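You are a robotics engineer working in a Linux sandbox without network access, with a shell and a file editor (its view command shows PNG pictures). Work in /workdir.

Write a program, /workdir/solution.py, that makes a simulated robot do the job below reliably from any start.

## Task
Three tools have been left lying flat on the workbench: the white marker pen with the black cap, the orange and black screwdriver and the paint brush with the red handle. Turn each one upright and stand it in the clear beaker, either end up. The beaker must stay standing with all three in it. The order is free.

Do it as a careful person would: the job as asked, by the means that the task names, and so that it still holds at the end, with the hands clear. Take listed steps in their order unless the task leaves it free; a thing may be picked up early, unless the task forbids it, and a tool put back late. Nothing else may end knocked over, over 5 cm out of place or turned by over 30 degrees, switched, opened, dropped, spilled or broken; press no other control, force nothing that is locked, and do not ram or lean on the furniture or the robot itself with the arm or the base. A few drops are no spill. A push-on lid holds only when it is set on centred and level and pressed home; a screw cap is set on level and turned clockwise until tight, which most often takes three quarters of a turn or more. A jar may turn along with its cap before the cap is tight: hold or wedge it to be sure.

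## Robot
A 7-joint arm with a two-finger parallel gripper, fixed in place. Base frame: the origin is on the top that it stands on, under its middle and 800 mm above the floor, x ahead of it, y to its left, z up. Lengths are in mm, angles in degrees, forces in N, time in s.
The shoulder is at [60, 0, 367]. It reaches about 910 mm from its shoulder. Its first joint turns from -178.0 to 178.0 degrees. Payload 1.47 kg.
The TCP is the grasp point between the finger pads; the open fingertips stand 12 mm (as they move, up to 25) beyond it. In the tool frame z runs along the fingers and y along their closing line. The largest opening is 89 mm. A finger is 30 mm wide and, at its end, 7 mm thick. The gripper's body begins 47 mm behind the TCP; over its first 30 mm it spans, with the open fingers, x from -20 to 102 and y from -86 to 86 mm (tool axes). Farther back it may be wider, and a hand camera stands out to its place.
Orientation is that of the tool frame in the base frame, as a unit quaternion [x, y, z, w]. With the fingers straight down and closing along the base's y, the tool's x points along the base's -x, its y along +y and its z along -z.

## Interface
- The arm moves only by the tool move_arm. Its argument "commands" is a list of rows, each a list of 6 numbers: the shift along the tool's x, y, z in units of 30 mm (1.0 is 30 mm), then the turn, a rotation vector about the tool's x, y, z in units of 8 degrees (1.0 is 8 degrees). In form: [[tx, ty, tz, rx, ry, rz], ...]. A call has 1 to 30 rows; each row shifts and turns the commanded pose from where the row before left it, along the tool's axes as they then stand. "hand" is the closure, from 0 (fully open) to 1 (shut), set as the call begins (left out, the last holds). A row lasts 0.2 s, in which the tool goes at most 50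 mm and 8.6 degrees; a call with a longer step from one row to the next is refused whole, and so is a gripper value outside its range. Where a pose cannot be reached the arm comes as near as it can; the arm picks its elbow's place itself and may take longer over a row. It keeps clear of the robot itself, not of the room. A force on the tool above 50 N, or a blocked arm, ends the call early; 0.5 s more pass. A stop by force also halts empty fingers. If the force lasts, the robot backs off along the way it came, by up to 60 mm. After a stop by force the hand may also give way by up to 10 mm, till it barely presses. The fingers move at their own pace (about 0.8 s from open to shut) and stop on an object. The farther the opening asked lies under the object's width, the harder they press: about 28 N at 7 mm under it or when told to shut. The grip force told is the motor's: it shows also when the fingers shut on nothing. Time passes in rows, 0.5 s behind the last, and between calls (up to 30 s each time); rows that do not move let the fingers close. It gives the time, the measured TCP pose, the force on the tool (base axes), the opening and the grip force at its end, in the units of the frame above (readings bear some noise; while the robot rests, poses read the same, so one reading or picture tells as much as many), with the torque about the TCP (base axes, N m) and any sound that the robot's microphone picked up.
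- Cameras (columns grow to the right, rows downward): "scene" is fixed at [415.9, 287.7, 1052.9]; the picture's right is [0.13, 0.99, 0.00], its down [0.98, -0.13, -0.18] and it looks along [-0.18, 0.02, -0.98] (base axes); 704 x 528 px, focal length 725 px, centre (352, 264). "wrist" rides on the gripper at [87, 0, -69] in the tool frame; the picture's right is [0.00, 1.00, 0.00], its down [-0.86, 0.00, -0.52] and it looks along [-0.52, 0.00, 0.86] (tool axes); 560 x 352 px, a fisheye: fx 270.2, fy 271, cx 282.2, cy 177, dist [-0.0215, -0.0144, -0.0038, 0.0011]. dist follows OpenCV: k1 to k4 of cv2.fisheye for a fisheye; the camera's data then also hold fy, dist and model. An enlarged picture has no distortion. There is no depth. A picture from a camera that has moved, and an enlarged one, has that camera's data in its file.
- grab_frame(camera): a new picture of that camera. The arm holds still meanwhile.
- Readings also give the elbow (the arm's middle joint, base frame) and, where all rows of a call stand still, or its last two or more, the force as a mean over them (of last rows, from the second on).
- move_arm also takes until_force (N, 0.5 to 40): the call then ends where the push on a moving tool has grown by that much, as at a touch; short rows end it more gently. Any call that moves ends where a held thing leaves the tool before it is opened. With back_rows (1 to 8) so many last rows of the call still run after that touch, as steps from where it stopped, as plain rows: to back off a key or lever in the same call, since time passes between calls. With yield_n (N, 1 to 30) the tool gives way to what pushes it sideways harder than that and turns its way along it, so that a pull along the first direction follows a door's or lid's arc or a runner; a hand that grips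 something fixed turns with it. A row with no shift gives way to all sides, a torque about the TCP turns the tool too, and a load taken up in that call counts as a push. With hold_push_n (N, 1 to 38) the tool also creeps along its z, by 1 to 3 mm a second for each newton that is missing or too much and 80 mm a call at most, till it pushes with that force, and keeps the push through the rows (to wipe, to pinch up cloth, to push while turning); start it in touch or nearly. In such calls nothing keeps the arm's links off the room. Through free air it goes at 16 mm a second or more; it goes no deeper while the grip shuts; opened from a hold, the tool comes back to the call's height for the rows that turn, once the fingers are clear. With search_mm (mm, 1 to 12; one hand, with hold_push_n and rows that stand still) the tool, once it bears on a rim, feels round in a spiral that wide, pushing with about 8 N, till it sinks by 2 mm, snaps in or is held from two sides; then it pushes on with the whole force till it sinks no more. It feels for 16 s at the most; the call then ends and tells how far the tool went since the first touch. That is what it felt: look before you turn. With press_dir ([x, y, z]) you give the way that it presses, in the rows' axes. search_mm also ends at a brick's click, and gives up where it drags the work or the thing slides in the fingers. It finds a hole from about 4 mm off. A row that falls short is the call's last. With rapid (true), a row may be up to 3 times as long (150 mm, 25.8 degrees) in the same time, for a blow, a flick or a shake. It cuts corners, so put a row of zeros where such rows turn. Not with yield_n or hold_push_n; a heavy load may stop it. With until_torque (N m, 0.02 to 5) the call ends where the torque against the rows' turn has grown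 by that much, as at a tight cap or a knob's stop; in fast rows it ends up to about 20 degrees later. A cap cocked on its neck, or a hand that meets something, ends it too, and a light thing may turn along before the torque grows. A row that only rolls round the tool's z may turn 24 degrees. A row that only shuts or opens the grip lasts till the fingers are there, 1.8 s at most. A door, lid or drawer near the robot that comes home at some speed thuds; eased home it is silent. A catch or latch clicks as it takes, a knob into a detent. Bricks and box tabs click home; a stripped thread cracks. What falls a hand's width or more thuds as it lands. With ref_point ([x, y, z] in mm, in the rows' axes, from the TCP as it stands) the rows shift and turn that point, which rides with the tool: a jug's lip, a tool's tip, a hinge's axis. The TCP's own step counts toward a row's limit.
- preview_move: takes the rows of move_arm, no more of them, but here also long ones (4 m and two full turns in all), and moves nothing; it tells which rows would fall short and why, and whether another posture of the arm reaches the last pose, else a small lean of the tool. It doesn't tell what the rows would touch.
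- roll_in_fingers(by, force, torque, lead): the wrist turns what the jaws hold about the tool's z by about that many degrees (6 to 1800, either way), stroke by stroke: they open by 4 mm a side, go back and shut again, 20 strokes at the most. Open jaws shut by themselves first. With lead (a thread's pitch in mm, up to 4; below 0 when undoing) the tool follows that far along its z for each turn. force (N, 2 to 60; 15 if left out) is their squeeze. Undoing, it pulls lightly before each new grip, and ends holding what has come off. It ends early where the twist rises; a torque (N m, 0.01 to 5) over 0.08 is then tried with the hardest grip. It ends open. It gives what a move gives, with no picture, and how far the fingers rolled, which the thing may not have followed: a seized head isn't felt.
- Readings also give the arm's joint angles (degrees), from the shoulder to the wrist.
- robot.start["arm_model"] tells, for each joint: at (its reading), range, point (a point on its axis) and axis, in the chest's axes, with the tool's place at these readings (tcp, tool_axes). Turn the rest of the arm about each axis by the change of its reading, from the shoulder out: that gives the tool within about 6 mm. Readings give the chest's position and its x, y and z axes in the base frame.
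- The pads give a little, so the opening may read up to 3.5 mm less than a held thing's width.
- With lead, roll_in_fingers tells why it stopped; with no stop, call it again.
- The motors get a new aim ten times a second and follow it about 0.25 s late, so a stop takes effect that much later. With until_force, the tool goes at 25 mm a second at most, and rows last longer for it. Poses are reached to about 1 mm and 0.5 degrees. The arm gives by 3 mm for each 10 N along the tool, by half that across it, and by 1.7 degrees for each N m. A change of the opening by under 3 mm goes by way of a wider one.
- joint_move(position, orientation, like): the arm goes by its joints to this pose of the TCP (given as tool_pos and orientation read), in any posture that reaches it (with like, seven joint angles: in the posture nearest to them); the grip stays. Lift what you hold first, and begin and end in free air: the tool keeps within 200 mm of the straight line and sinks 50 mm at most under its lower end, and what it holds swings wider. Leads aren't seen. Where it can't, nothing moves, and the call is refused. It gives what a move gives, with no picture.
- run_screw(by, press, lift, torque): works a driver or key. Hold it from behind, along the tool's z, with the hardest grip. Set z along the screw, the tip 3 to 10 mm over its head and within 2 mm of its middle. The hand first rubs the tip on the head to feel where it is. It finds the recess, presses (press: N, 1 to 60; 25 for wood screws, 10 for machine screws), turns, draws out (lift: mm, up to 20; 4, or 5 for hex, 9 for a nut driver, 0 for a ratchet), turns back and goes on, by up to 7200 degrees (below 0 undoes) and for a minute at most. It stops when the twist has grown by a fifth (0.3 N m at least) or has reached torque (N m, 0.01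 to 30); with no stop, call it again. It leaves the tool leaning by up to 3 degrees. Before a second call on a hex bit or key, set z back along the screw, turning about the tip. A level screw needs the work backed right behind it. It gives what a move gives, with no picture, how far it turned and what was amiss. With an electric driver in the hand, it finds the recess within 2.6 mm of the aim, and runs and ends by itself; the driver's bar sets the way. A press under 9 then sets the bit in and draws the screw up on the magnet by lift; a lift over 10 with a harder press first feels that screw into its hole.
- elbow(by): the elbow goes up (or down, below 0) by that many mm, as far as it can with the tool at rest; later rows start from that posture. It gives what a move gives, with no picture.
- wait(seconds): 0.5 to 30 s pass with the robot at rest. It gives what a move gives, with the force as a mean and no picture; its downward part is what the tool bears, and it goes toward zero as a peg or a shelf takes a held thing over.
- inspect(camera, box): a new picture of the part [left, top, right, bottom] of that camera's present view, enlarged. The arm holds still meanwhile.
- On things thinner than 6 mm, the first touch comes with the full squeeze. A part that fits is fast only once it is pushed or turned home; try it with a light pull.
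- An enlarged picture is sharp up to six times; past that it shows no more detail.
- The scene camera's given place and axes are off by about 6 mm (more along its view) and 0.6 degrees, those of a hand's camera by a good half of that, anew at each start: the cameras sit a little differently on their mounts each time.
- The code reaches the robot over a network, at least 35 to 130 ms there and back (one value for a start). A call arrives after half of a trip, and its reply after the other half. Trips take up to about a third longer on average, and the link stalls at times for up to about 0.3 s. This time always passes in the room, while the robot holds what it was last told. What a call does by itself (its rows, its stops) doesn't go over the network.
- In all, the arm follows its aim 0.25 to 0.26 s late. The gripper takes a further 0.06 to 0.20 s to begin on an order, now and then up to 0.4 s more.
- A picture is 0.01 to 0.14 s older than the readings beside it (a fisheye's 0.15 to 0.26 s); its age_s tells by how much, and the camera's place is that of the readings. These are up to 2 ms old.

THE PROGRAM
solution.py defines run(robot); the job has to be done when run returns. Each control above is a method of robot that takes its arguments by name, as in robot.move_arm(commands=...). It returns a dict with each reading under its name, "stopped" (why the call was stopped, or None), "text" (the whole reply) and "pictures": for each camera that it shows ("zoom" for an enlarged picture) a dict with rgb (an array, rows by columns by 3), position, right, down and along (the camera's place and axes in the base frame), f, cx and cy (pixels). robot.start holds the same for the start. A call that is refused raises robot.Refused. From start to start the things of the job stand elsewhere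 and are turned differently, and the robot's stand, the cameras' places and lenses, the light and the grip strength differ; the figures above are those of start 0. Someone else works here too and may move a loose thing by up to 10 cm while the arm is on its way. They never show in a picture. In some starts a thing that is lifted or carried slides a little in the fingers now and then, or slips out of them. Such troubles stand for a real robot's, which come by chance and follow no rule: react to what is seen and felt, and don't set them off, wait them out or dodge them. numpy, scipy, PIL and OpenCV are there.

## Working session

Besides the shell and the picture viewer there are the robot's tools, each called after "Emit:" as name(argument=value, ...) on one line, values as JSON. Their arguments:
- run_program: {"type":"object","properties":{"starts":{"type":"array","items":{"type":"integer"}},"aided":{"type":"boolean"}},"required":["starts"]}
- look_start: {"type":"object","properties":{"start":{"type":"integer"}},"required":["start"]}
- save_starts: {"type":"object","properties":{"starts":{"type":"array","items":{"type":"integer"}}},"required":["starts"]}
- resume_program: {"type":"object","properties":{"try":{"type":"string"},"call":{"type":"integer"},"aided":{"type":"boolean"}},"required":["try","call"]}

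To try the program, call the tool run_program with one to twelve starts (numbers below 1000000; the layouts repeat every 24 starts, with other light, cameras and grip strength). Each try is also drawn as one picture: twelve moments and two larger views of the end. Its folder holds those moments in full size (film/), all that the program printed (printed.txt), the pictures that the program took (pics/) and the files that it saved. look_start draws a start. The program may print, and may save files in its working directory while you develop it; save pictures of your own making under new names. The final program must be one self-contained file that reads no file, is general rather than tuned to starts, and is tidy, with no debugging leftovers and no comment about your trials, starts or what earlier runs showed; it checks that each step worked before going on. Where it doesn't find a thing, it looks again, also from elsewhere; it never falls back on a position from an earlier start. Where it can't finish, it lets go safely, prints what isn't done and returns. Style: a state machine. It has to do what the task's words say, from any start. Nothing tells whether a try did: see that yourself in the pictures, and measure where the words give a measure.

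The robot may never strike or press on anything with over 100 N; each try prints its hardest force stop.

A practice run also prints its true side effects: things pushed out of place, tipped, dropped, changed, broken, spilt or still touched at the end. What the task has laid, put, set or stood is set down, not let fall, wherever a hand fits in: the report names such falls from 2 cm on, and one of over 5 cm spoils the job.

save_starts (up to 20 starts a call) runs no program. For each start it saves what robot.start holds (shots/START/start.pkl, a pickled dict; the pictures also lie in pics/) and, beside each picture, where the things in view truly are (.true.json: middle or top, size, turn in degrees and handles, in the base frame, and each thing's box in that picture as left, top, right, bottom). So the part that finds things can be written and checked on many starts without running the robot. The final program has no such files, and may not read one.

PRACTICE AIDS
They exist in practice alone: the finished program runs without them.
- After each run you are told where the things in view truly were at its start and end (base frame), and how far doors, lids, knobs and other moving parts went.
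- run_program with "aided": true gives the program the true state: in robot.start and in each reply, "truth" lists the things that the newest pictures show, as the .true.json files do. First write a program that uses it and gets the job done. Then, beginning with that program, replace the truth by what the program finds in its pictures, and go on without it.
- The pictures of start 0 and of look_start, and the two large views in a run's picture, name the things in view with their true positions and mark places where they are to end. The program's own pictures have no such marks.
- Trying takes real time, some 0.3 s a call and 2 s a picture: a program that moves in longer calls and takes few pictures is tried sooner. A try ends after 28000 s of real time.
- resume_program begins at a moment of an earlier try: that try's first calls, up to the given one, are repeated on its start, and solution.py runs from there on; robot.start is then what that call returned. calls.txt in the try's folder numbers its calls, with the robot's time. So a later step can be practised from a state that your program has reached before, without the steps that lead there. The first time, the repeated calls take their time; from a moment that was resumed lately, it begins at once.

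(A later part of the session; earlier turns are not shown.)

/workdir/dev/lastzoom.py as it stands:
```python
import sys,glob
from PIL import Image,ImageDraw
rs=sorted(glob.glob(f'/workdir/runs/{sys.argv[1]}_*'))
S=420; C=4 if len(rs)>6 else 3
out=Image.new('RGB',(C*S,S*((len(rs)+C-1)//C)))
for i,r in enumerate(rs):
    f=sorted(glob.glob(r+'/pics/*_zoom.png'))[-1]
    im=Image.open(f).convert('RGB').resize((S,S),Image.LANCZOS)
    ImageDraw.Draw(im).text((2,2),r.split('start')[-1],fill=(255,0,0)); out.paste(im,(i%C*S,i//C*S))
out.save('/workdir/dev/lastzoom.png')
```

View /workdir/dev/lastzoom.png

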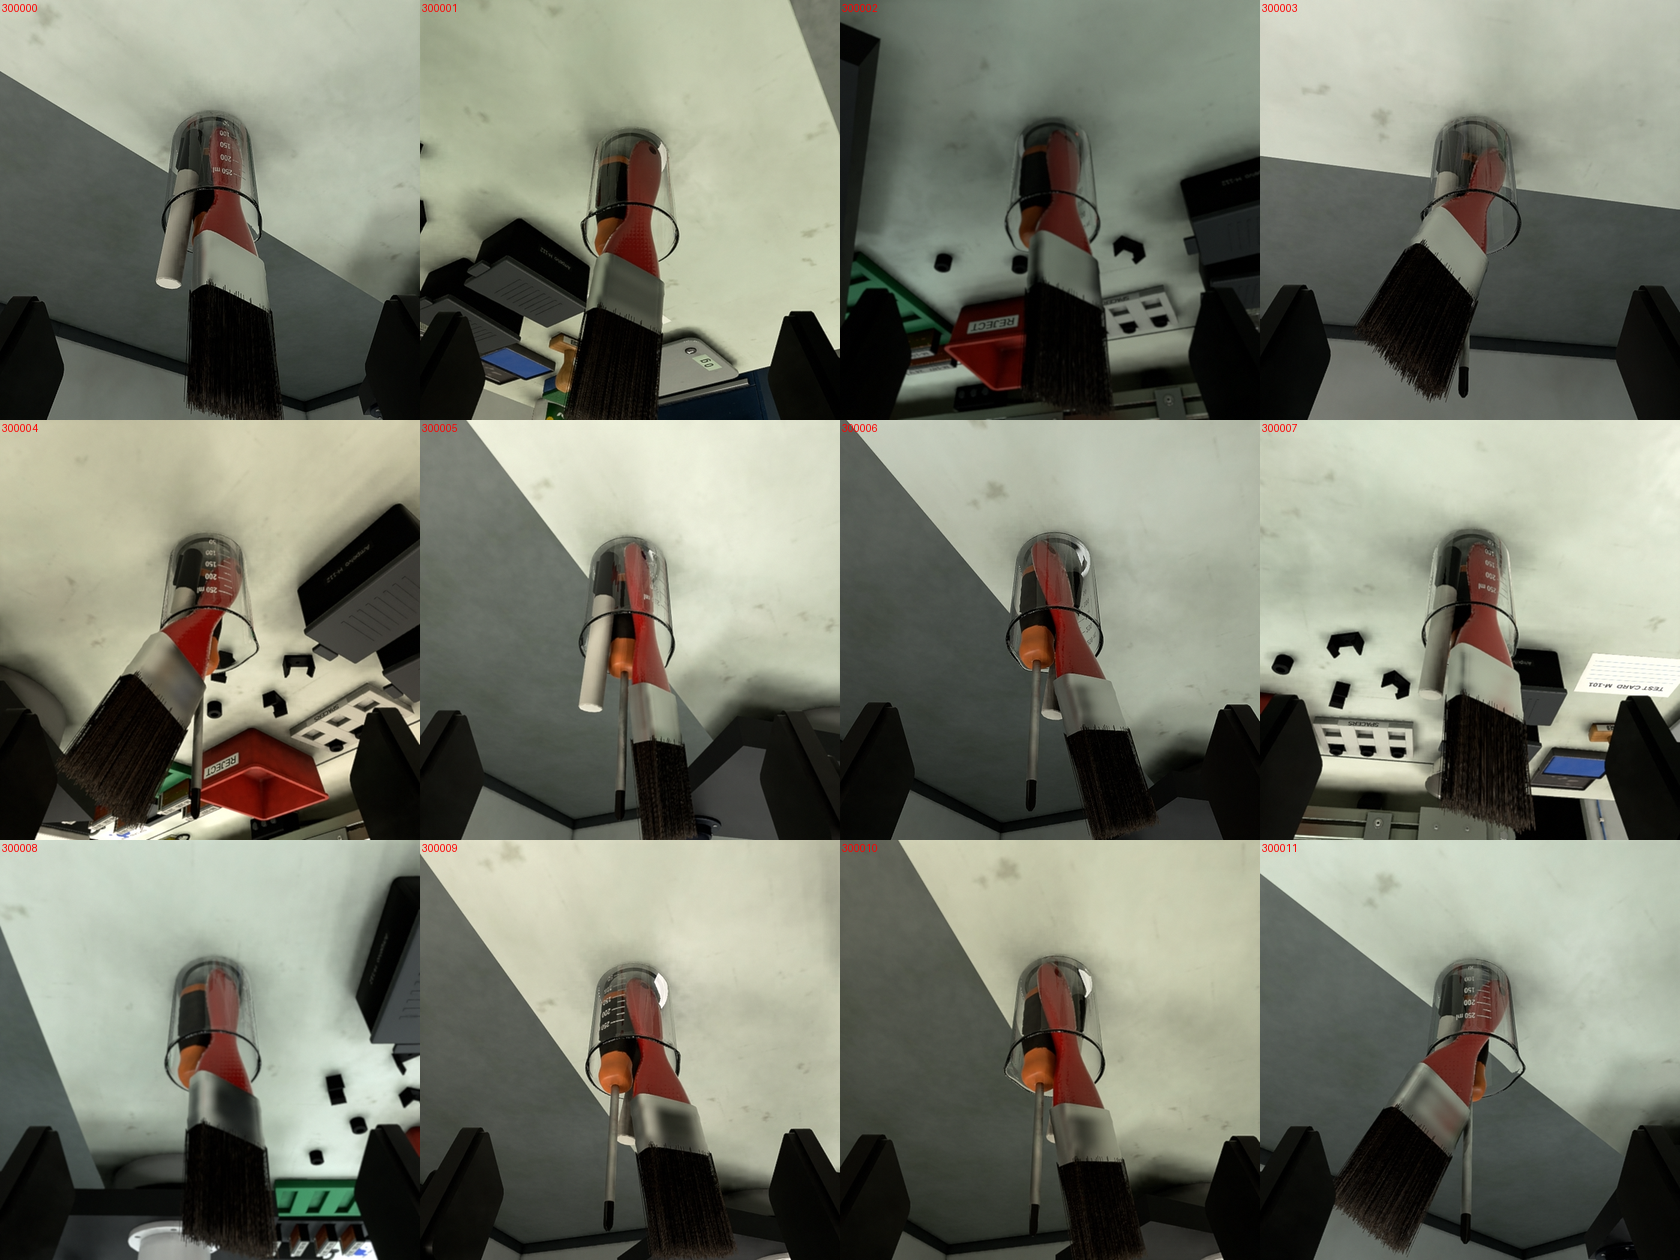

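Emit:
run_program(starts=[300012,300013,300014,300015,300016,300017,300018,300019,300020,300021,300022,300023], aided=false)

```text
start 300012: the program ran to its end; ended at 258 s after 163 calls; force stops 0; side effects: none; picture: runs/038_start300012/film.png
truly, at the start (base frame, mm): marker pen middle [459.0, 376.0, 8.0], turned -135.0 degrees; lab beaker middle [304.0, 146.0, 48.0], turned 26.0 degrees; cross screwdriver middle [212.0, 267.0, 15.0], turned 69.0 degrees; grease brush middle [554.0, 538.0, 8.0], turned -175.0 degrees; housing lid middle [495.0, 212.0, 56.0], turned -132.0 degrees; marker cap middle [497.0, 339.0, 8.0], turned -135.0 degrees; module housing middle [498.0, 216.0, 26.0], turned -132.0 degrees; housing lid middle [576.0, 138.0, 56.0], turned -140.0 degrees; test card middle [608.0, 332.0, 0.0], turned -131.0 degrees; clip jaw middle [432.0, 93.0, 13.0], turned to -0.0 degrees (shut 0.0, open 20.0); mounting clip middle [361.0, 99.0, 10.0], turned -115.0 degrees; module housing middle [580.0, 142.0, 26.0], turned -140.0 degrees; mounting clip middle [445.0, 92.0, 10.0], turned 175.0 degrees; clip jaw middle [355.0, 87.0, 13.0], turned to -0.0 degrees (shut 0.0, open 20.0); parts scale tare button middle [671.0, 446.0, 19.0], slid to -0.0 (shut 0.0, open 2.0); rubber stamp middle [711.0, 265.0, 39.0], turned -125.0 degrees
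truly, at the end (base frame, mm): marker pen middle [292.0, 128.0, 79.0], turned 152.0 degrees; lab beaker middle [303.0, 146.0, 48.0], turned 26.0 degrees; cross screwdriver middle [294.0, 150.0, 105.0], turned -24.0 degrees; grease brush middle [319.0, 150.0, 114.0], turned -173.0 degrees; clip jaw middle [432.0, 93.0, 13.0], turned to -0.0 degrees (shut 0.0, open 20.0); clip jaw middle [428.0, 6.0, 13.0], turned to -0.0 degrees (shut 0.0, open 20.0); housing lid middle [495.0, 212.0, 56.0], turned -132.0 degrees; housing lid middle [576.0, 138.0, 56.0], turned -140.0 degrees; clip jaw middle [355.0, 87.0, 13.0], turned to -0.0 degrees (shut 0.0, open 20.0); mounting clip middle [421.0, 18.0, 10.0], turned -60.0 degrees; mounting clip middle [445.0, 92.0, 10.0], turned 175.0 degrees; mounting clip middle [361.0, 99.0, 10.0], turned -115.0 degrees; spacer middle [343.0, 11.0, 8.0], turned -95.0 degrees; spacer tray middle [523.0, -42.0, 7.0], turned -131.0 degrees; spacer middle [541.0, -57.0, 13.0], turned -15.0 degrees; spacer middle [571.0, -23.0, 13.0], turned -55.0 degrees
truly, parts that move: clip jaw turns from 0 (shut) to 20 (open) degrees: -0 at the start, -0 to -0 on the way, -0 at the end; clip jaw turns from 0 (shut) to 20 (open) degrees: -0 at the start, -0 to -0 on the way, -0 at the end; parts scale tare button slides from 0 (shut) to 2 (open) mm: -0 at the start, -0 to -0 on the way, -0 at the end; clip jaw turns from 0 (shut) to 20 (open) degrees: -0 at the start, -0 to -0 on the way, -0 at the end

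start 300013: the program ran to its end; ended at 327 s after 209 calls; force stops 0; side effects: none; picture: runs/038_start300013/film.png
truly, at the start (base frame, mm): marker pen middle [459.0, 375.0, 8.0], turned -135.0 degrees; lab beaker middle [209.0, 341.0, 48.0], turned 148.0 degrees; cross screwdriver middle [297.0, 297.0, 15.0], turned -139.0 degrees; grease brush middle [552.0, 542.0, 8.0], turned 41.0 degrees; housing lid middle [495.0, 212.0, 56.0], turned -132.0 degrees; module housing middle [499.0, 216.0, 26.0], turned -132.0 degrees; housing lid middle [576.0, 138.0, 56.0], turned -140.0 degrees; clip jaw middle [432.0, 93.0, 13.0], turned to -0.0 degrees (shut 0.0, open 20.0); mounting clip middle [361.0, 99.0, 10.0], turned -115.0 degrees; clip jaw middle [355.0, 86.0, 13.0], turned to -0.0 degrees (shut 0.0, open 20.0); marker cap middle [498.0, 339.0, 8.0], turned -135.0 degrees; mounting clip middle [445.0, 92.0, 10.0], turned 175.0 degrees; module housing middle [580.0, 141.0, 26.0], turned -140.0 degrees; mounting clip middle [421.0, 18.0, 10.0], turned -60.0 degrees; clip jaw middle [428.0, 6.0, 13.0], turned to -0.0 degrees (shut 0.0, open 20.0); spacer middle [343.0, 11.0, 8.0], turned -95.0 degrees
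truly, at the end (base frame, mm): marker pen middle [199.0, 362.0, 79.0], turned -143.0 degrees; lab beaker middle [209.0, 342.0, 48.0], turned 148.0 degrees; cross screwdriver middle [198.0, 340.0, 105.0], turned 16.0 degrees; grease brush middle [224.0, 335.0, 114.0], turned 167.0 degrees; housing lid middle [495.0, 212.0, 56.0], turned -132.0 degrees; clip jaw middle [432.0, 93.0, 13.0], turned to -0.0 degrees (shut 0.0, open 20.0); clip jaw middle [355.0, 86.0, 13.0], turned to -0.0 degrees (shut 0.0, open 20.0); mounting clip middle [361.0, 99.0, 10.0], turned -115.0 degrees; housing lid middle [576.0, 138.0, 56.0], turned -140.0 degrees; mounting clip middle [445.0, 92.0, 10.0], turned 175.0 degrees; module housing middle [499.0, 216.0, 26.0], turned -132.0 degrees; mounting clip middle [421.0, 18.0, 10.0], turned -60.0 degrees; clip jaw middle [428.0, 6.0, 13.0], turned to -0.0 degrees (shut 0.0, open 20.0); spacer middle [343.0, 11.0, 8.0], turned -95.0 degrees; module housing middle [580.0, 141.0, 26.0], turned -140.0 degrees; spacer middle [258.0, -25.0, 8.0], turned -135.0 degrees
truly, parts that move: clip jaw turns from 0 (shut) to 20 (open) degrees: -0 at the start, -0 to -0 on the way, -0 at the end; clip jaw turns from 0 (shut) to 20 (open) degrees: -0 at the start, -0 to -0 on the way, -0 at the end; clip jaw turns from 0 (shut) to 20 (open) degrees: -0 at the start, -0 to -0 on the way, -0 at the end; parts scale tare button slides from 0 (shut) to 2 (open) mm: -0 at the start, -0 to -0 on the way, -0 at the end; clip jaw turns from 0 (shut) to 20 (open) degrees: -0 at the start, -0 to -0 on the way, -0 at the end

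start 300014: the program ran to its end; ended at 309 s after 179 calls; force stops 0; side effects: none; picture: runs/038_start300014/film.png
truly, at the start (base frame, mm): marker pen middle [459.0, 376.0, 8.0], turned -135.0 degrees; lab beaker middle [542.0, 414.0, 48.0], turned -139.0 degrees; cross screwdriver middle [261.0, 301.0, 15.0], turned 45.0 degrees; grease brush middle [503.0, 547.0, 8.0], turned -152.0 degrees; housing lid middle [495.0, 212.0, 56.0], turned -132.0 degrees; marker cap middle [497.0, 339.0, 8.0], turned -135.0 degrees; module housing middle [498.0, 216.0, 26.0], turned -132.0 degrees; mounting clip middle [361.0, 99.0, 10.0], turned -115.0 degrees; clip jaw middle [355.0, 87.0, 13.0], turned to -0.0 degrees (shut 0.0, open 20.0)
truly, at the end (base frame, mm): marker pen middle [529.0, 395.0, 79.0], turned -33.0 degrees; lab beaker middle [543.0, 413.0, 48.0], turned -138.0 degrees; cross screwdriver middle [550.0, 403.0, 106.0], turned 113.0 degrees; grease brush middle [527.0, 403.0, 109.0], turned -121.0 degrees; clip jaw middle [428.0, 6.0, 13.0], turned to -0.0 degrees (shut 0.0, open 20.0); clip jaw middle [432.0, 93.0, 13.0], turned to -0.0 degrees (shut 0.0, open 20.0); mounting clip middle [421.0, 18.0, 10.0], turned -60.0 degrees; housing lid middle [576.0, 138.0, 56.0], turned -140.0 degrees; clip jaw middle [355.0, 87.0, 13.0], turned to -0.0 degrees (shut 0.0, open 20.0); housing lid middle [495.0, 212.0, 56.0], turned -132.0 degrees; mounting clip middle [445.0, 92.0, 10.0], turned 175.0 degrees; spacer middle [343.0, 11.0, 8.0], turned -95.0 degrees; mounting clip middle [361.0, 99.0, 10.0], turned -115.0 degrees; spacer tray middle [523.0, -42.0, 7.0], turned -131.0 degrees; spacer middle [541.0, -57.0, 13.0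], turned -15.0 degrees; spacer middle [510.0, -92.0, 13.0], turned 25.0 degrees
truly, parts that move: clip jaw turns from 0 (shut) to 20 (open) degrees: -0 at the start, -0 to -0 on the way, -0 at the end; parts scale tare button slides from 0 (shut) to 2 (open) mm: -0 at the start, -0 to -0 on the way, -0 at the end; clip jaw turns from 0 (shut) to 20 (open) degrees: -0 at the start, -0 to -0 on the way, -0 at the end; clip jaw turns from 0 (shut) to 20 (open) degrees: -0 at the start, -0 to -0 on the way, -0 at the end; clip jaw turns from 0 (shut) to 20 (open) degrees: -0 at the start, -0 to -0 on the way, -0 at the end

start 300015: the program ran to its end; ended at 276 s after 162 calls; force stops 0; side effects: none; picture: runs/038_start300015/film.png
truly, at the start (base frame, mm): marker pen middle [459.0, 376.0, 8.0], turned -135.0 degrees; lab beaker middle [288.0, 419.0, 48.0], turned -122.0 degrees; cross screwdriver middle [223.0, 243.0, 15.0], turned -35.0 degrees; grease brush middle [537.0, 516.0, 8.0], turned -82.0 degrees; housing lid middle [495.0, 212.0, 56.0], turned -132.0 degrees; clip jaw middle [432.0, 93.0, 13.0], turned to -0.0 degrees (shut 0.0, open 20.0); mounting clip middle [361.0, 99.0, 10.0], turned -115.0 degrees; housing lid middle [576.0, 138.0, 56.0], turned -140.0 degrees; mounting clip middle [445.0, 92.0, 10.0], turned 175.0 degrees; mounting clip middle [421.0, 18.0, 10.0], turned -60.0 degrees; spacer middle [343.0, 11.0, 8.0], turned -95.0 degrees; module housing middle [498.0, 216.0, 26.0], turned -132.0 degrees; spacer middle [258.0, -25.0, 8.0], turned -135.0 degrees; module housing middle [580.0, 142.0, 26.0], turned -140.0 degrees
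truly, at the end (base frame, mm): marker pen middle [276.0, 399.0, 79.0], turned 146.0 degrees; lab beaker middle [289.0, 418.0, 48.0], turned -122.0 degrees; cross screwdriver middle [279.0, 421.0, 105.0], turned -18.0 degrees; grease brush middle [307.0, 408.0, 114.0], turned -87.0 degrees; marker cap middle [289.0, 398.0, 28.0], turned 146.0 degrees
truly, parts that move: clip jaw turns from 0 (shut) to 20 (open) degrees: -0 at the start, -0 to -0 on the way, -0 at the end; clip jaw turns from 0 (shut) to 20 (open) degrees: -0 at the start, -0 to -0 on the way, -0 at the end; clip jaw turns from 0 (shut) to 20 (open) degrees: -0 at the start, -0 to -0 on the way, -0 at the end; parts scale tare button slides from 0 (shut) to 2 (open) mm: -0 at the start, -0 to -0 on the way, -0 at the end; clip jaw turns from 0 (shut) to 20 (open) degrees: -0 at the start, -0 to -0 on the way, -0 at the end

start 300016: the program ran to its end; ended at 301 s after 180 calls; force stops 0; side effects: none; picture: runs/038_start300016/film.png
truly, at the start (base frame, mm): marker pen middle [459.0, 375.0, 8.0], turned -135.0 degrees; lab beaker middle [327.0, 433.0, 48.0], turned 79.0 degrees; cross screwdriver middle [196.0, 211.0, 15.0], turned 69.0 degrees; grease brush middle [478.0, 533.0, 8.0], turned 168.0 degrees; housing lid middle [495.0, 212.0, 56.0], turned -132.0 degrees; module housing middle [499.0, 216.0, 26.0], turned -132.0 degrees; housing lid middle [576.0, 138.0, 56.0], turned -140.0 degrees; marker cap middle [498.0, 339.0, 8.0], turned -135.0 degrees; clip jaw middle [432.0, 93.0, 13.0], turned to -0.0 degrees (shut 0.0, open 20.0); mounting clip middle [361.0, 99.0, 10.0], turned -115.0 degrees; clip jaw middle [355.0, 86.0, 13.0], turned to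 -0.0 degrees (shut 0.0, open 20.0); mounting clip middle [445.0, 92.0, 10.0], turned 175.0 degrees
truly, at the end (base frame, mm): marker pen middle [315.0, 416.0, 79.0], turned 159.0 degrees; lab beaker middle [327.0, 433.0, 48.0], turned 79.0 degrees; cross screwdriver middle [317.0, 439.0, 106.0], turned -13.0 degrees; grease brush middle [328.0, 416.0, 108.0], turned -114.0 degrees; housing lid middle [495.0, 212.0, 56.0], turned -132.0 degrees; clip jaw middle [432.0, 93.0, 13.0], turned to -0.0 degrees (shut 0.0, open 20.0); housing lid middle [576.0, 138.0, 56.0], turned -140.0 degrees; clip jaw middle [355.0, 86.0, 13.0], turned to -0.0 degrees (shut 0.0, open 20.0); mounting clip middle [361.0, 99.0, 10.0], turned -115.0 degrees; mounting clip middle [445.0, 92.0, 10.0], turned 175.0 degrees; clip jaw middle [428.0, 6.0, 13.0], turned to -0.0 degrees (shut 0.0, open 20.0); mounting clip middle [421.0, 18.0, 10.0], turned -60.0 degrees; module housing middle [499.0, 216.0, 26.0], turned -132.0 degrees; spacer middle [343.0, 11.0, 8.0], turned -95.0 degrees; module housing middle [580.0, 141.0, 26.0], turned -140.0 degrees; spacer tray middle [523.0, -42.0, 7.0], turned -131.0 degrees
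truly, parts that move: clip jaw turns from 0 (shut) to 20 (open) degrees: -0 at the start, -0 to -0 on the way, -0 at the end; clip jaw turns from 0 (shut) to 20 (open) degrees: -0 at the start, -0 to -0 on the way, -0 at the end; clip jaw turns from 0 (shut) to 20 (open) degrees: -0 at the start, -0 to -0 on the way, -0 at the end; parts scale tare button slides from 0 (shut) to 2 (open) mm: -0 at the start, -0 to -0 on the way, -0 at the end; clip jaw turns from 0 (shut) to 20 (open) degrees: -0 at the start, -0 to -0 on the way, -0 at the end

start 300017: the program ran to its end; ended at 392 s after 243 calls; force stops 0; side effects: none; picture: runs/038_start300017/film.png
truly, at the start (base frame, mm): marker pen middle [459.0, 375.0, 8.0], turned -135.0 degrees; lab beaker middle [342.0, 435.0, 48.0], turned 7.0 degrees; cross screwdriver middle [214.0, 267.0, 15.0], turned 58.0 degrees; grease brush middle [548.0, 540.0, 8.0], turned -1.0 degrees; housing lid middle [495.0, 212.0, 56.0], turned -132.0 degrees; marker cap middle [498.0, 339.0, 8.0], turned -135.0 degrees; module housing middle [499.0, 216.0, 26.0], turned -132.0 degrees; mounting clip middle [361.0, 99.0, 10.0], turned -115.0 degrees; clip jaw middle [355.0, 86.0, 13.0], turned to -0.0 degrees (shut 0.0, open 20.0); clip jaw middle [432.0, 93.0, 13.0], turned to -0.0 degrees (shut 0.0, open 20.0)
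truly, at the end (base frame, mm): marker pen middle [356.0, 454.0, 79.0], turned -167.0 degrees; lab beaker middle [342.0, 436.0, 48.0], turned 7.0 degrees; cross screwdriver middle [337.0, 441.0, 105.0], turned -33.0 degrees; grease brush middle [351.0, 419.0, 114.0], turned 123.0 degrees
truly, parts that move: clip jaw turns from 0 (shut) to 20 (open) degrees: -0 at the start, -0 to -0 on the way, -0 at the end; clip jaw turns from 0 (shut) to 20 (open) degrees: -0 at the start, -0 to -0 on the way, -0 at the end; parts scale tare button slides from 0 (shut) to 2 (open) mm: -0 at the start, -0 to -0 on the way, -0 at the end; clip jaw turns from 0 (shut) to 20 (open) degrees: -0 at the start, -0 to -0 on the way, -0 at the end; clip jaw turns from 0 (shut) to 20 (open) degrees: -0 at the start, -0 to -0 on the way, -0 at the end

start 300018: the program ran to its end; ended at 247 s after 145 calls; force stops 0; side effects: none; picture: runs/038_start300018/film.png
truly, at the start (base frame, mm): marker pen middle [459.0, 375.0, 8.0], turned -135.0 degrees; lab beaker middle [279.0, 184.0, 48.0], turned 113.0 degrees; cross screwdriver middle [281.0, 337.0, 15.0], turned 32.0 degrees; grease brush middle [550.0, 571.0, 8.0], turned -175.0 degrees
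truly, at the end (base frame, mm): marker pen middle [272.0, 167.0, 78.0], turned 169.0 degrees; lab beaker middle [278.0, 184.0, 48.0], turned 113.0 degrees; cross screwdriver middle [264.0, 188.0, 106.0], turned 38.0 degrees; grease brush middle [282.0, 166.0, 108.0], turned -105.0 degrees
truly, parts that move: clip jaw turns from 0 (shut) to 20 (open) degrees: -0 at the start, -0 to -0 on the way, -0 at the end; clip jaw turns from 0 (shut) to 20 (open) degrees: -0 at the start, -0 to -0 on the way, -0 at the end; clip jaw turns from 0 (shut) to 20 (open) degrees: -0 at the start, -0 to -0 on the way, -0 at the end; parts scale tare button slides from 0 (shut) to 2 (open) mm: -0 at the start, -0 to -0 on the way, -0 at the end

start 300019: the program ran to its end; ended at 491 s after 296 calls; force stops 0; side effects: none; picture: runs/038_start300019/film.png
truly, at the start (base frame, mm): marker pen middle [459.0, 376.0, 8.0], turned -135.0 degrees; lab beaker middle [345.0, 187.0, 48.0], turned 154.0 degrees; cross screwdriver middle [297.0, 341.0, 15.0], turned 33.0 degrees; grease brush middle [577.0, 569.0, 8.0], turned 94.0 degrees; housing lid middle [495.0, 212.0, 56.0], turned -132.0 degrees; mounting clip middle [361.0, 99.0, 10.0], turned -115.0 degrees; clip jaw middle [355.0, 87.0, 13.0], turned to -0.0 degrees (shut 0.0, open 20.0); marker cap middle [497.0, 339.0, 8.0], turned -135.0 degrees; module housing middle [498.0, 216.0, 26.0], turned -132.0 degrees; clip jaw middle [432.0, 93.0, 13.0], turned to -0.0 degrees (shut 0.0, open 20.0)
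truly, at the end (base frame, mm): marker pen middle [319.0, 187.0, 79.0], turned -41.0 degrees; lab beaker middle [342.0, 183.0, 48.0], turned 154.0 degrees; cross screwdriver middle [333.0, 173.0, 106.0], turned 143.0 degrees; grease brush middle [329.0, 197.0, 110.0], turned 168.0 degrees; clip jaw middle [428.0, 6.0, 13.0], turned to -0.0 degrees (shut 0.0, open 20.0); mounting clip middle [421.0, 18.0, 10.0], turned -60.0 degrees; clip jaw middle [432.0, 93.0, 13.0], turned to -0.0 degrees (shut 0.0, open 20.0); clip jaw middle [355.0, 87.0, 13.0], turned to -0.0 degrees (shut 0.0, open 20.0); housing lid middle [576.0, 138.0, 56.0], turned -140.0 degrees; mounting clip middle [445.0, 92.0, 10.0], turned 175.0 degrees; spacer middle [343.0, 11.0, 8.0], turned -95.0 degrees; housing lid middle [495.0, 212.0, 56.0], turned -132.0 degrees; mounting clip middle [361.0, 99.0, 10.0], turned -115.0 degrees; spacer tray middle [523.0, -42.0, 7.0], turned -131.0 degrees; spacer middle [541.0, -57.0, 13.0], turned -15.0 degrees; spacer middle [510.0, -92.0, 13.0], turned 25.0 degrees
truly, parts that move: clip jaw turns from 0 (shut) to 20 (open) degrees: -0 at the start, -0 to -0 on the way, -0 at the end; clip jaw turns from 0 (shut) to 20 (open) degrees: -0 at the start, -0 to -0 on the way, -0 at the end; clip jaw turns from 0 (shut) to 20 (open) degrees: -0 at the start, -0 to -0 on the way, -0 at the end; parts scale tare button slides from 0 (shut) to 2 (open) mm: -0 at the start, -0 to -0 on the way, -0 at the end; clip jaw turns from 0 (shut) to 20 (open) degrees: -0 at the start, -0 to -0 on the way, -0 at the end
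The screwdriver has slipped out of the fingers.
The screwdriver has slipped out of the fingers.
The marker pen has slipped out of the fingers.
The paint brush has slipped out of the fingers.

start 300020: the program ran to its end; ended at 270 s after 163 calls; force stops 0; side effects: none; picture: runs/038_start300020/film.png
truly, at the start (base frame, mm): marker pen middle [459.0, 376.0, 8.0], turned -135.0 degrees; lab beaker middle [239.0, 328.0, 48.0], turned -177.0 degrees; cross screwdriver middle [215.0, 207.0, 15.0], turned 125.0 degrees; grease brush middle [441.0, 470.0, 8.0], turned 136.0 degrees
truly, at the end (base frame, mm): marker pen middle [250.0, 309.0, 79.0], turned -160.0 degrees; lab beaker middle [239.0, 327.0, 48.0], turned -177.0 degrees; cross screwdriver middle [230.0, 318.0, 105.0], turned 51.0 degrees; grease brush middle [254.0, 322.0, 109.0], turned -43.0 degrees
truly, parts that move: clip jaw turns from 0 (shut) to 20 (open) degrees: -0 at the start, -0 to -0 on the way, -0 at the end; clip jaw turns from 0 (shut) to 20 (open) degrees: -0 at the start, -0 to -0 on the way, -0 at the end; clip jaw turns from 0 (shut) to 20 (open) degrees: -0 at the start, -0 to -0 on the way, -0 at the end; parts scale tare button slides from 0 (shut) to 2 (open) mm: -0 at the start, -0 to -0 on the way, -0 at the end; clip jaw turns from 0 (shut) to 20 (open) degrees: -0 at the start, -0 to -0 on the way, -0 at the end

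start 300021: the program ran to its end; ended at 361 s after 224 calls; force stops 0; side effects: none; picture: runs/038_start300021/film.png
truly, at the start (base frame, mm): marker pen middle [459.0, 376.0, 8.0], turned -135.0 degrees; lab beaker middle [293.0, 425.0, 48.0], turned 87.0 degrees; cross screwdriver middle [211.0, 263.0, 15.0], turned 157.0 degrees; grease brush middle [533.0, 584.0, 8.0], turned -10.0 degrees; housing lid middle [495.0, 212.0, 56.0], turned -132.0 degrees; marker cap middle [497.0, 339.0, 8.0], turned -135.0 degrees; module housing middle [498.0, 216.0, 26.0], turned -132.0 degrees
truly, at the end (base frame, mm): marker pen middle [280.0, 408.0, 79.0], turned 138.0 degrees; lab beaker middle [292.0, 424.0, 48.0], turned 86.0 degrees; cross screwdriver middle [283.0, 429.0, 105.0], turned -45.0 degrees; grease brush middle [307.0, 429.0, 114.0], turned 177.0 degrees; housing lid middle [495.0, 212.0, 56.0], turned -132.0 degrees; clip jaw middle [355.0, 87.0, 13.0], turned to -0.0 degrees (shut 0.0, open 20.0); mounting clip middle [361.0, 99.0, 10.0], turned -115.0 degrees; clip jaw middle [432.0, 93.0, 13.0], turned to -0.0 degrees (shut 0.0, open 20.0); module housing middle [498.0, 216.0, 26.0], turned -132.0 degrees; housing lid middle [576.0, 138.0, 56.0], turned -140.0 degrees; mounting clip middle [445.0, 92.0, 10.0], turned 175.0 degrees; mounting clip middle [421.0, 18.0, 10.0], turned -60.0 degrees; spacer middle [343.0, 11.0, 8.0], turned -95.0 degrees; clip jaw middle [428.0, 6.0, 13.0], turned to -0.0 degrees (shut 0.0, open 20.0); module housing middle [580.0, 142.0, 26.0], turned -140.0 degrees; marker cap middle [291.0, 406.0, 27.0], turned 138.0 degrees
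truly, parts that move: clip jaw turns from 0 (shut) to 20 (open) degrees: -0 at the start, -0 to -0 on the way, -0 at the end; clip jaw turns from 0 (shut) to 20 (open) degrees: -0 at the start, -0 to -0 on the way, -0 at the end; clip jaw turns from 0 (shut) to 20 (open) degrees: -0 at the start, -0 to -0 on the way, -0 at the end; parts scale tare button slides from 0 (shut) to 2 (open) mm: -0 at the start, -0 to -0 on the way, -0 at the end; clip jaw turns from 0 (shut) to 20 (open) degrees: -0 at the start, -0 to -0 on the way, -0 at the end
The paint brush has slipped out of the fingers.

start 300022: the program ran to its end; ended at 333 s after 210 calls; force stops 0; side effects: none; picture: runs/038_start300022/film.png
truly, at the start (base frame, mm): marker pen middle [494.0, 411.0, 8.0], turned -135.0 degrees; lab beaker middle [275.0, 415.0, 48.0], turned -118.0 degrees; cross screwdriver middle [283.0, 283.0, 15.0], turned -135.0 degrees; grease brush middle [583.0, 583.0, 8.0], turned 45.0 degrees
truly, at the end (base frame, mm): marker pen middle [281.0, 435.0, 79.0], turned -167.0 degrees; lab beaker middle [275.0, 416.0, 48.0], turned -118.0 degrees; cross screwdriver middle [266.0, 420.0, 105.0], turned -22.0 degrees; grease brush middle [282.0, 401.0, 114.0], turned 121.0 degrees; housing lid middle [530.0, 247.0, 56.0], turned -132.0 degrees; clip jaw middle [390.0, 122.0, 13.0], turned to -0.0 degrees (shut 0.0, open 20.0); mounting clip middle [396.0, 134.0, 10.0], turned -115.0 degrees; clip jaw middle [467.0, 129.0, 13.0], turned to -0.0 degrees (shut 0.0, open 20.0); mounting clip middle [481.0, 127.0, 10.0], turned 175.0 degrees; spacer middle [378.0, 46.0, 8.0], turned -95.0 degrees; module housing middle [534.0, 251.0, 26.0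], turned -132.0 degrees; mounting clip middle [456.0, 53.0, 10.0], turned -60.0 degrees; housing lid middle [611.0, 173.0, 56.0], turned -140.0 degrees; clip jaw middle [463.0, 41.0, 13.0], turned to -0.0 degrees (shut 0.0, open 20.0); spacer middle [293.0, 11.0, 8.0], turned -135.0 degrees; module housing middle [615.0, 177.0, 26.0], turned -140.0 degrees
truly, parts that move: clip jaw turns from 0 (shut) to 20 (open) degrees: -0 at the start, -0 to -0 on the way, -0 at the end; clip jaw turns from 0 (shut) to 20 (open) degrees: -0 at the start, -0 to -0 on the way, -0 at the end; clip jaw turns from 0 (shut) to 20 (open) degrees: -0 at the start, -0 to -0 on the way, -0 at the end; parts scale tare button slides from 0 (shut) to 2 (open) mm: -0 at the start, -0 to -0 on the way, -0 at the end; clip jaw turns from 0 (shut) to 20 (open) degrees: -0 at the start, -0 to -0 on the way, -0 at the end
The screwdriver has slipped out of the fingers.

start 300023: the program ran to its end; ended at 497 s after 291 calls; force stops 0; side effects: none; picture: runs/038_start300023/film.png
truly, at the start (base frame, mm): marker pen middle [459.0, 376.0, 8.0], turned -135.0 degrees; lab beaker middle [357.0, 462.0, 48.0], turned 126.0 degrees; cross screwdriver middle [200.0, 291.0, 15.0], turned -140.0 degrees; grease brush middle [549.0, 514.0, 8.0], turned 40.0 degrees; housing lid middle [495.0, 212.0, 56.0], turned -132.0 degrees; module housing middle [498.0, 216.0, 26.0], turned -132.0 degrees; marker cap middle [497.0, 339.0, 8.0], turned -135.0 degrees; housing lid middle [576.0, 138.0, 56.0], turned -140.0 degrees; clip jaw middle [432.0, 93.0, 13.0], turned to -0.0 degrees (shut 0.0, open 20.0); mounting clip middle [361.0, 99.0, 10.0], turned -115.0 degrees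; clip jaw middle [355.0, 87.0, 13.0], turned to -0.0 degrees (shut 0.0, open 20.0); mounting clip middle [445.0, 92.0, 10.0], turned 175.0 degrees; module housing middle [580.0, 142.0, 26.0], turned -140.0 degrees; test card middle [608.0, 332.0, 0.0], turned -131.0 degrees
truly, at the end (base frame, mm): marker pen middle [339.0, 449.0, 79.0], turned 153.0 degrees; lab beaker middle [357.0, 461.0, 48.0], turned 125.0 degrees; cross screwdriver middle [347.0, 469.0, 105.0], turned -47.0 degrees; grease brush middle [357.0, 445.0, 110.0], turned -119.0 degrees; housing lid middle [495.0, 212.0, 56.0], turned -132.0 degrees; clip jaw middle [432.0, 93.0, 13.0], turned to -0.0 degrees (shut 0.0, open 20.0); housing lid middle [576.0, 138.0, 56.0], turned -140.0 degrees; clip jaw middle [355.0, 87.0, 13.0], turned to -0.0 degrees (shut 0.0, open 20.0); mounting clip middle [361.0, 99.0, 10.0], turned -115.0 degrees; mounting clip middle [445.0, 92.0, 10.0], turned 175.0 degrees; clip jaw middle [428.0, 6.0, 13.0], turned to -0.0 degrees (shut 0.0, open 20.0); mounting clip middle [421.0, 18.0, 10.0], turned -60.0 degrees; module housing middle [498.0, 216.0, 26.0], turned -132.0 degrees; spacer middle [343.0, 11.0, 8.0], turned -95.0 degrees; module housing middle [580.0, 142.0, 26.0], turned -140.0 degrees; spacer middle [258.0, -25.0, 8.0], turned -135.0 degrees
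truly, parts that move: clip jaw turns from 0 (shut) to 20 (open) degrees: -0 at the start, -0 to -0 on the way, -0 at the end; clip jaw turns from 0 (shut) to 20 (open) degrees: -0 at the start, -0 to -0 on the way, -0 at the end; clip jaw turns from 0 (shut) to 20 (open) degrees: -0 at the start, -0 to -0 on the way, -0 at the end; parts scale tare button slides from 0 (shut) to 2 (open) mm: -0 at the start, -0 to -0 on the way, -0 at the end; clip jaw turns from 0 (shut) to 20 (open) degrees: -0 at the start, -0 to -0 on the way, -0 at the end
The screwdriver has slipped out of the fingers.
The paint brush has slipped out of the fingers.
```

```bash
cd /workdir && python dev/lastzoom.py 038
```

```text
(no output)
```

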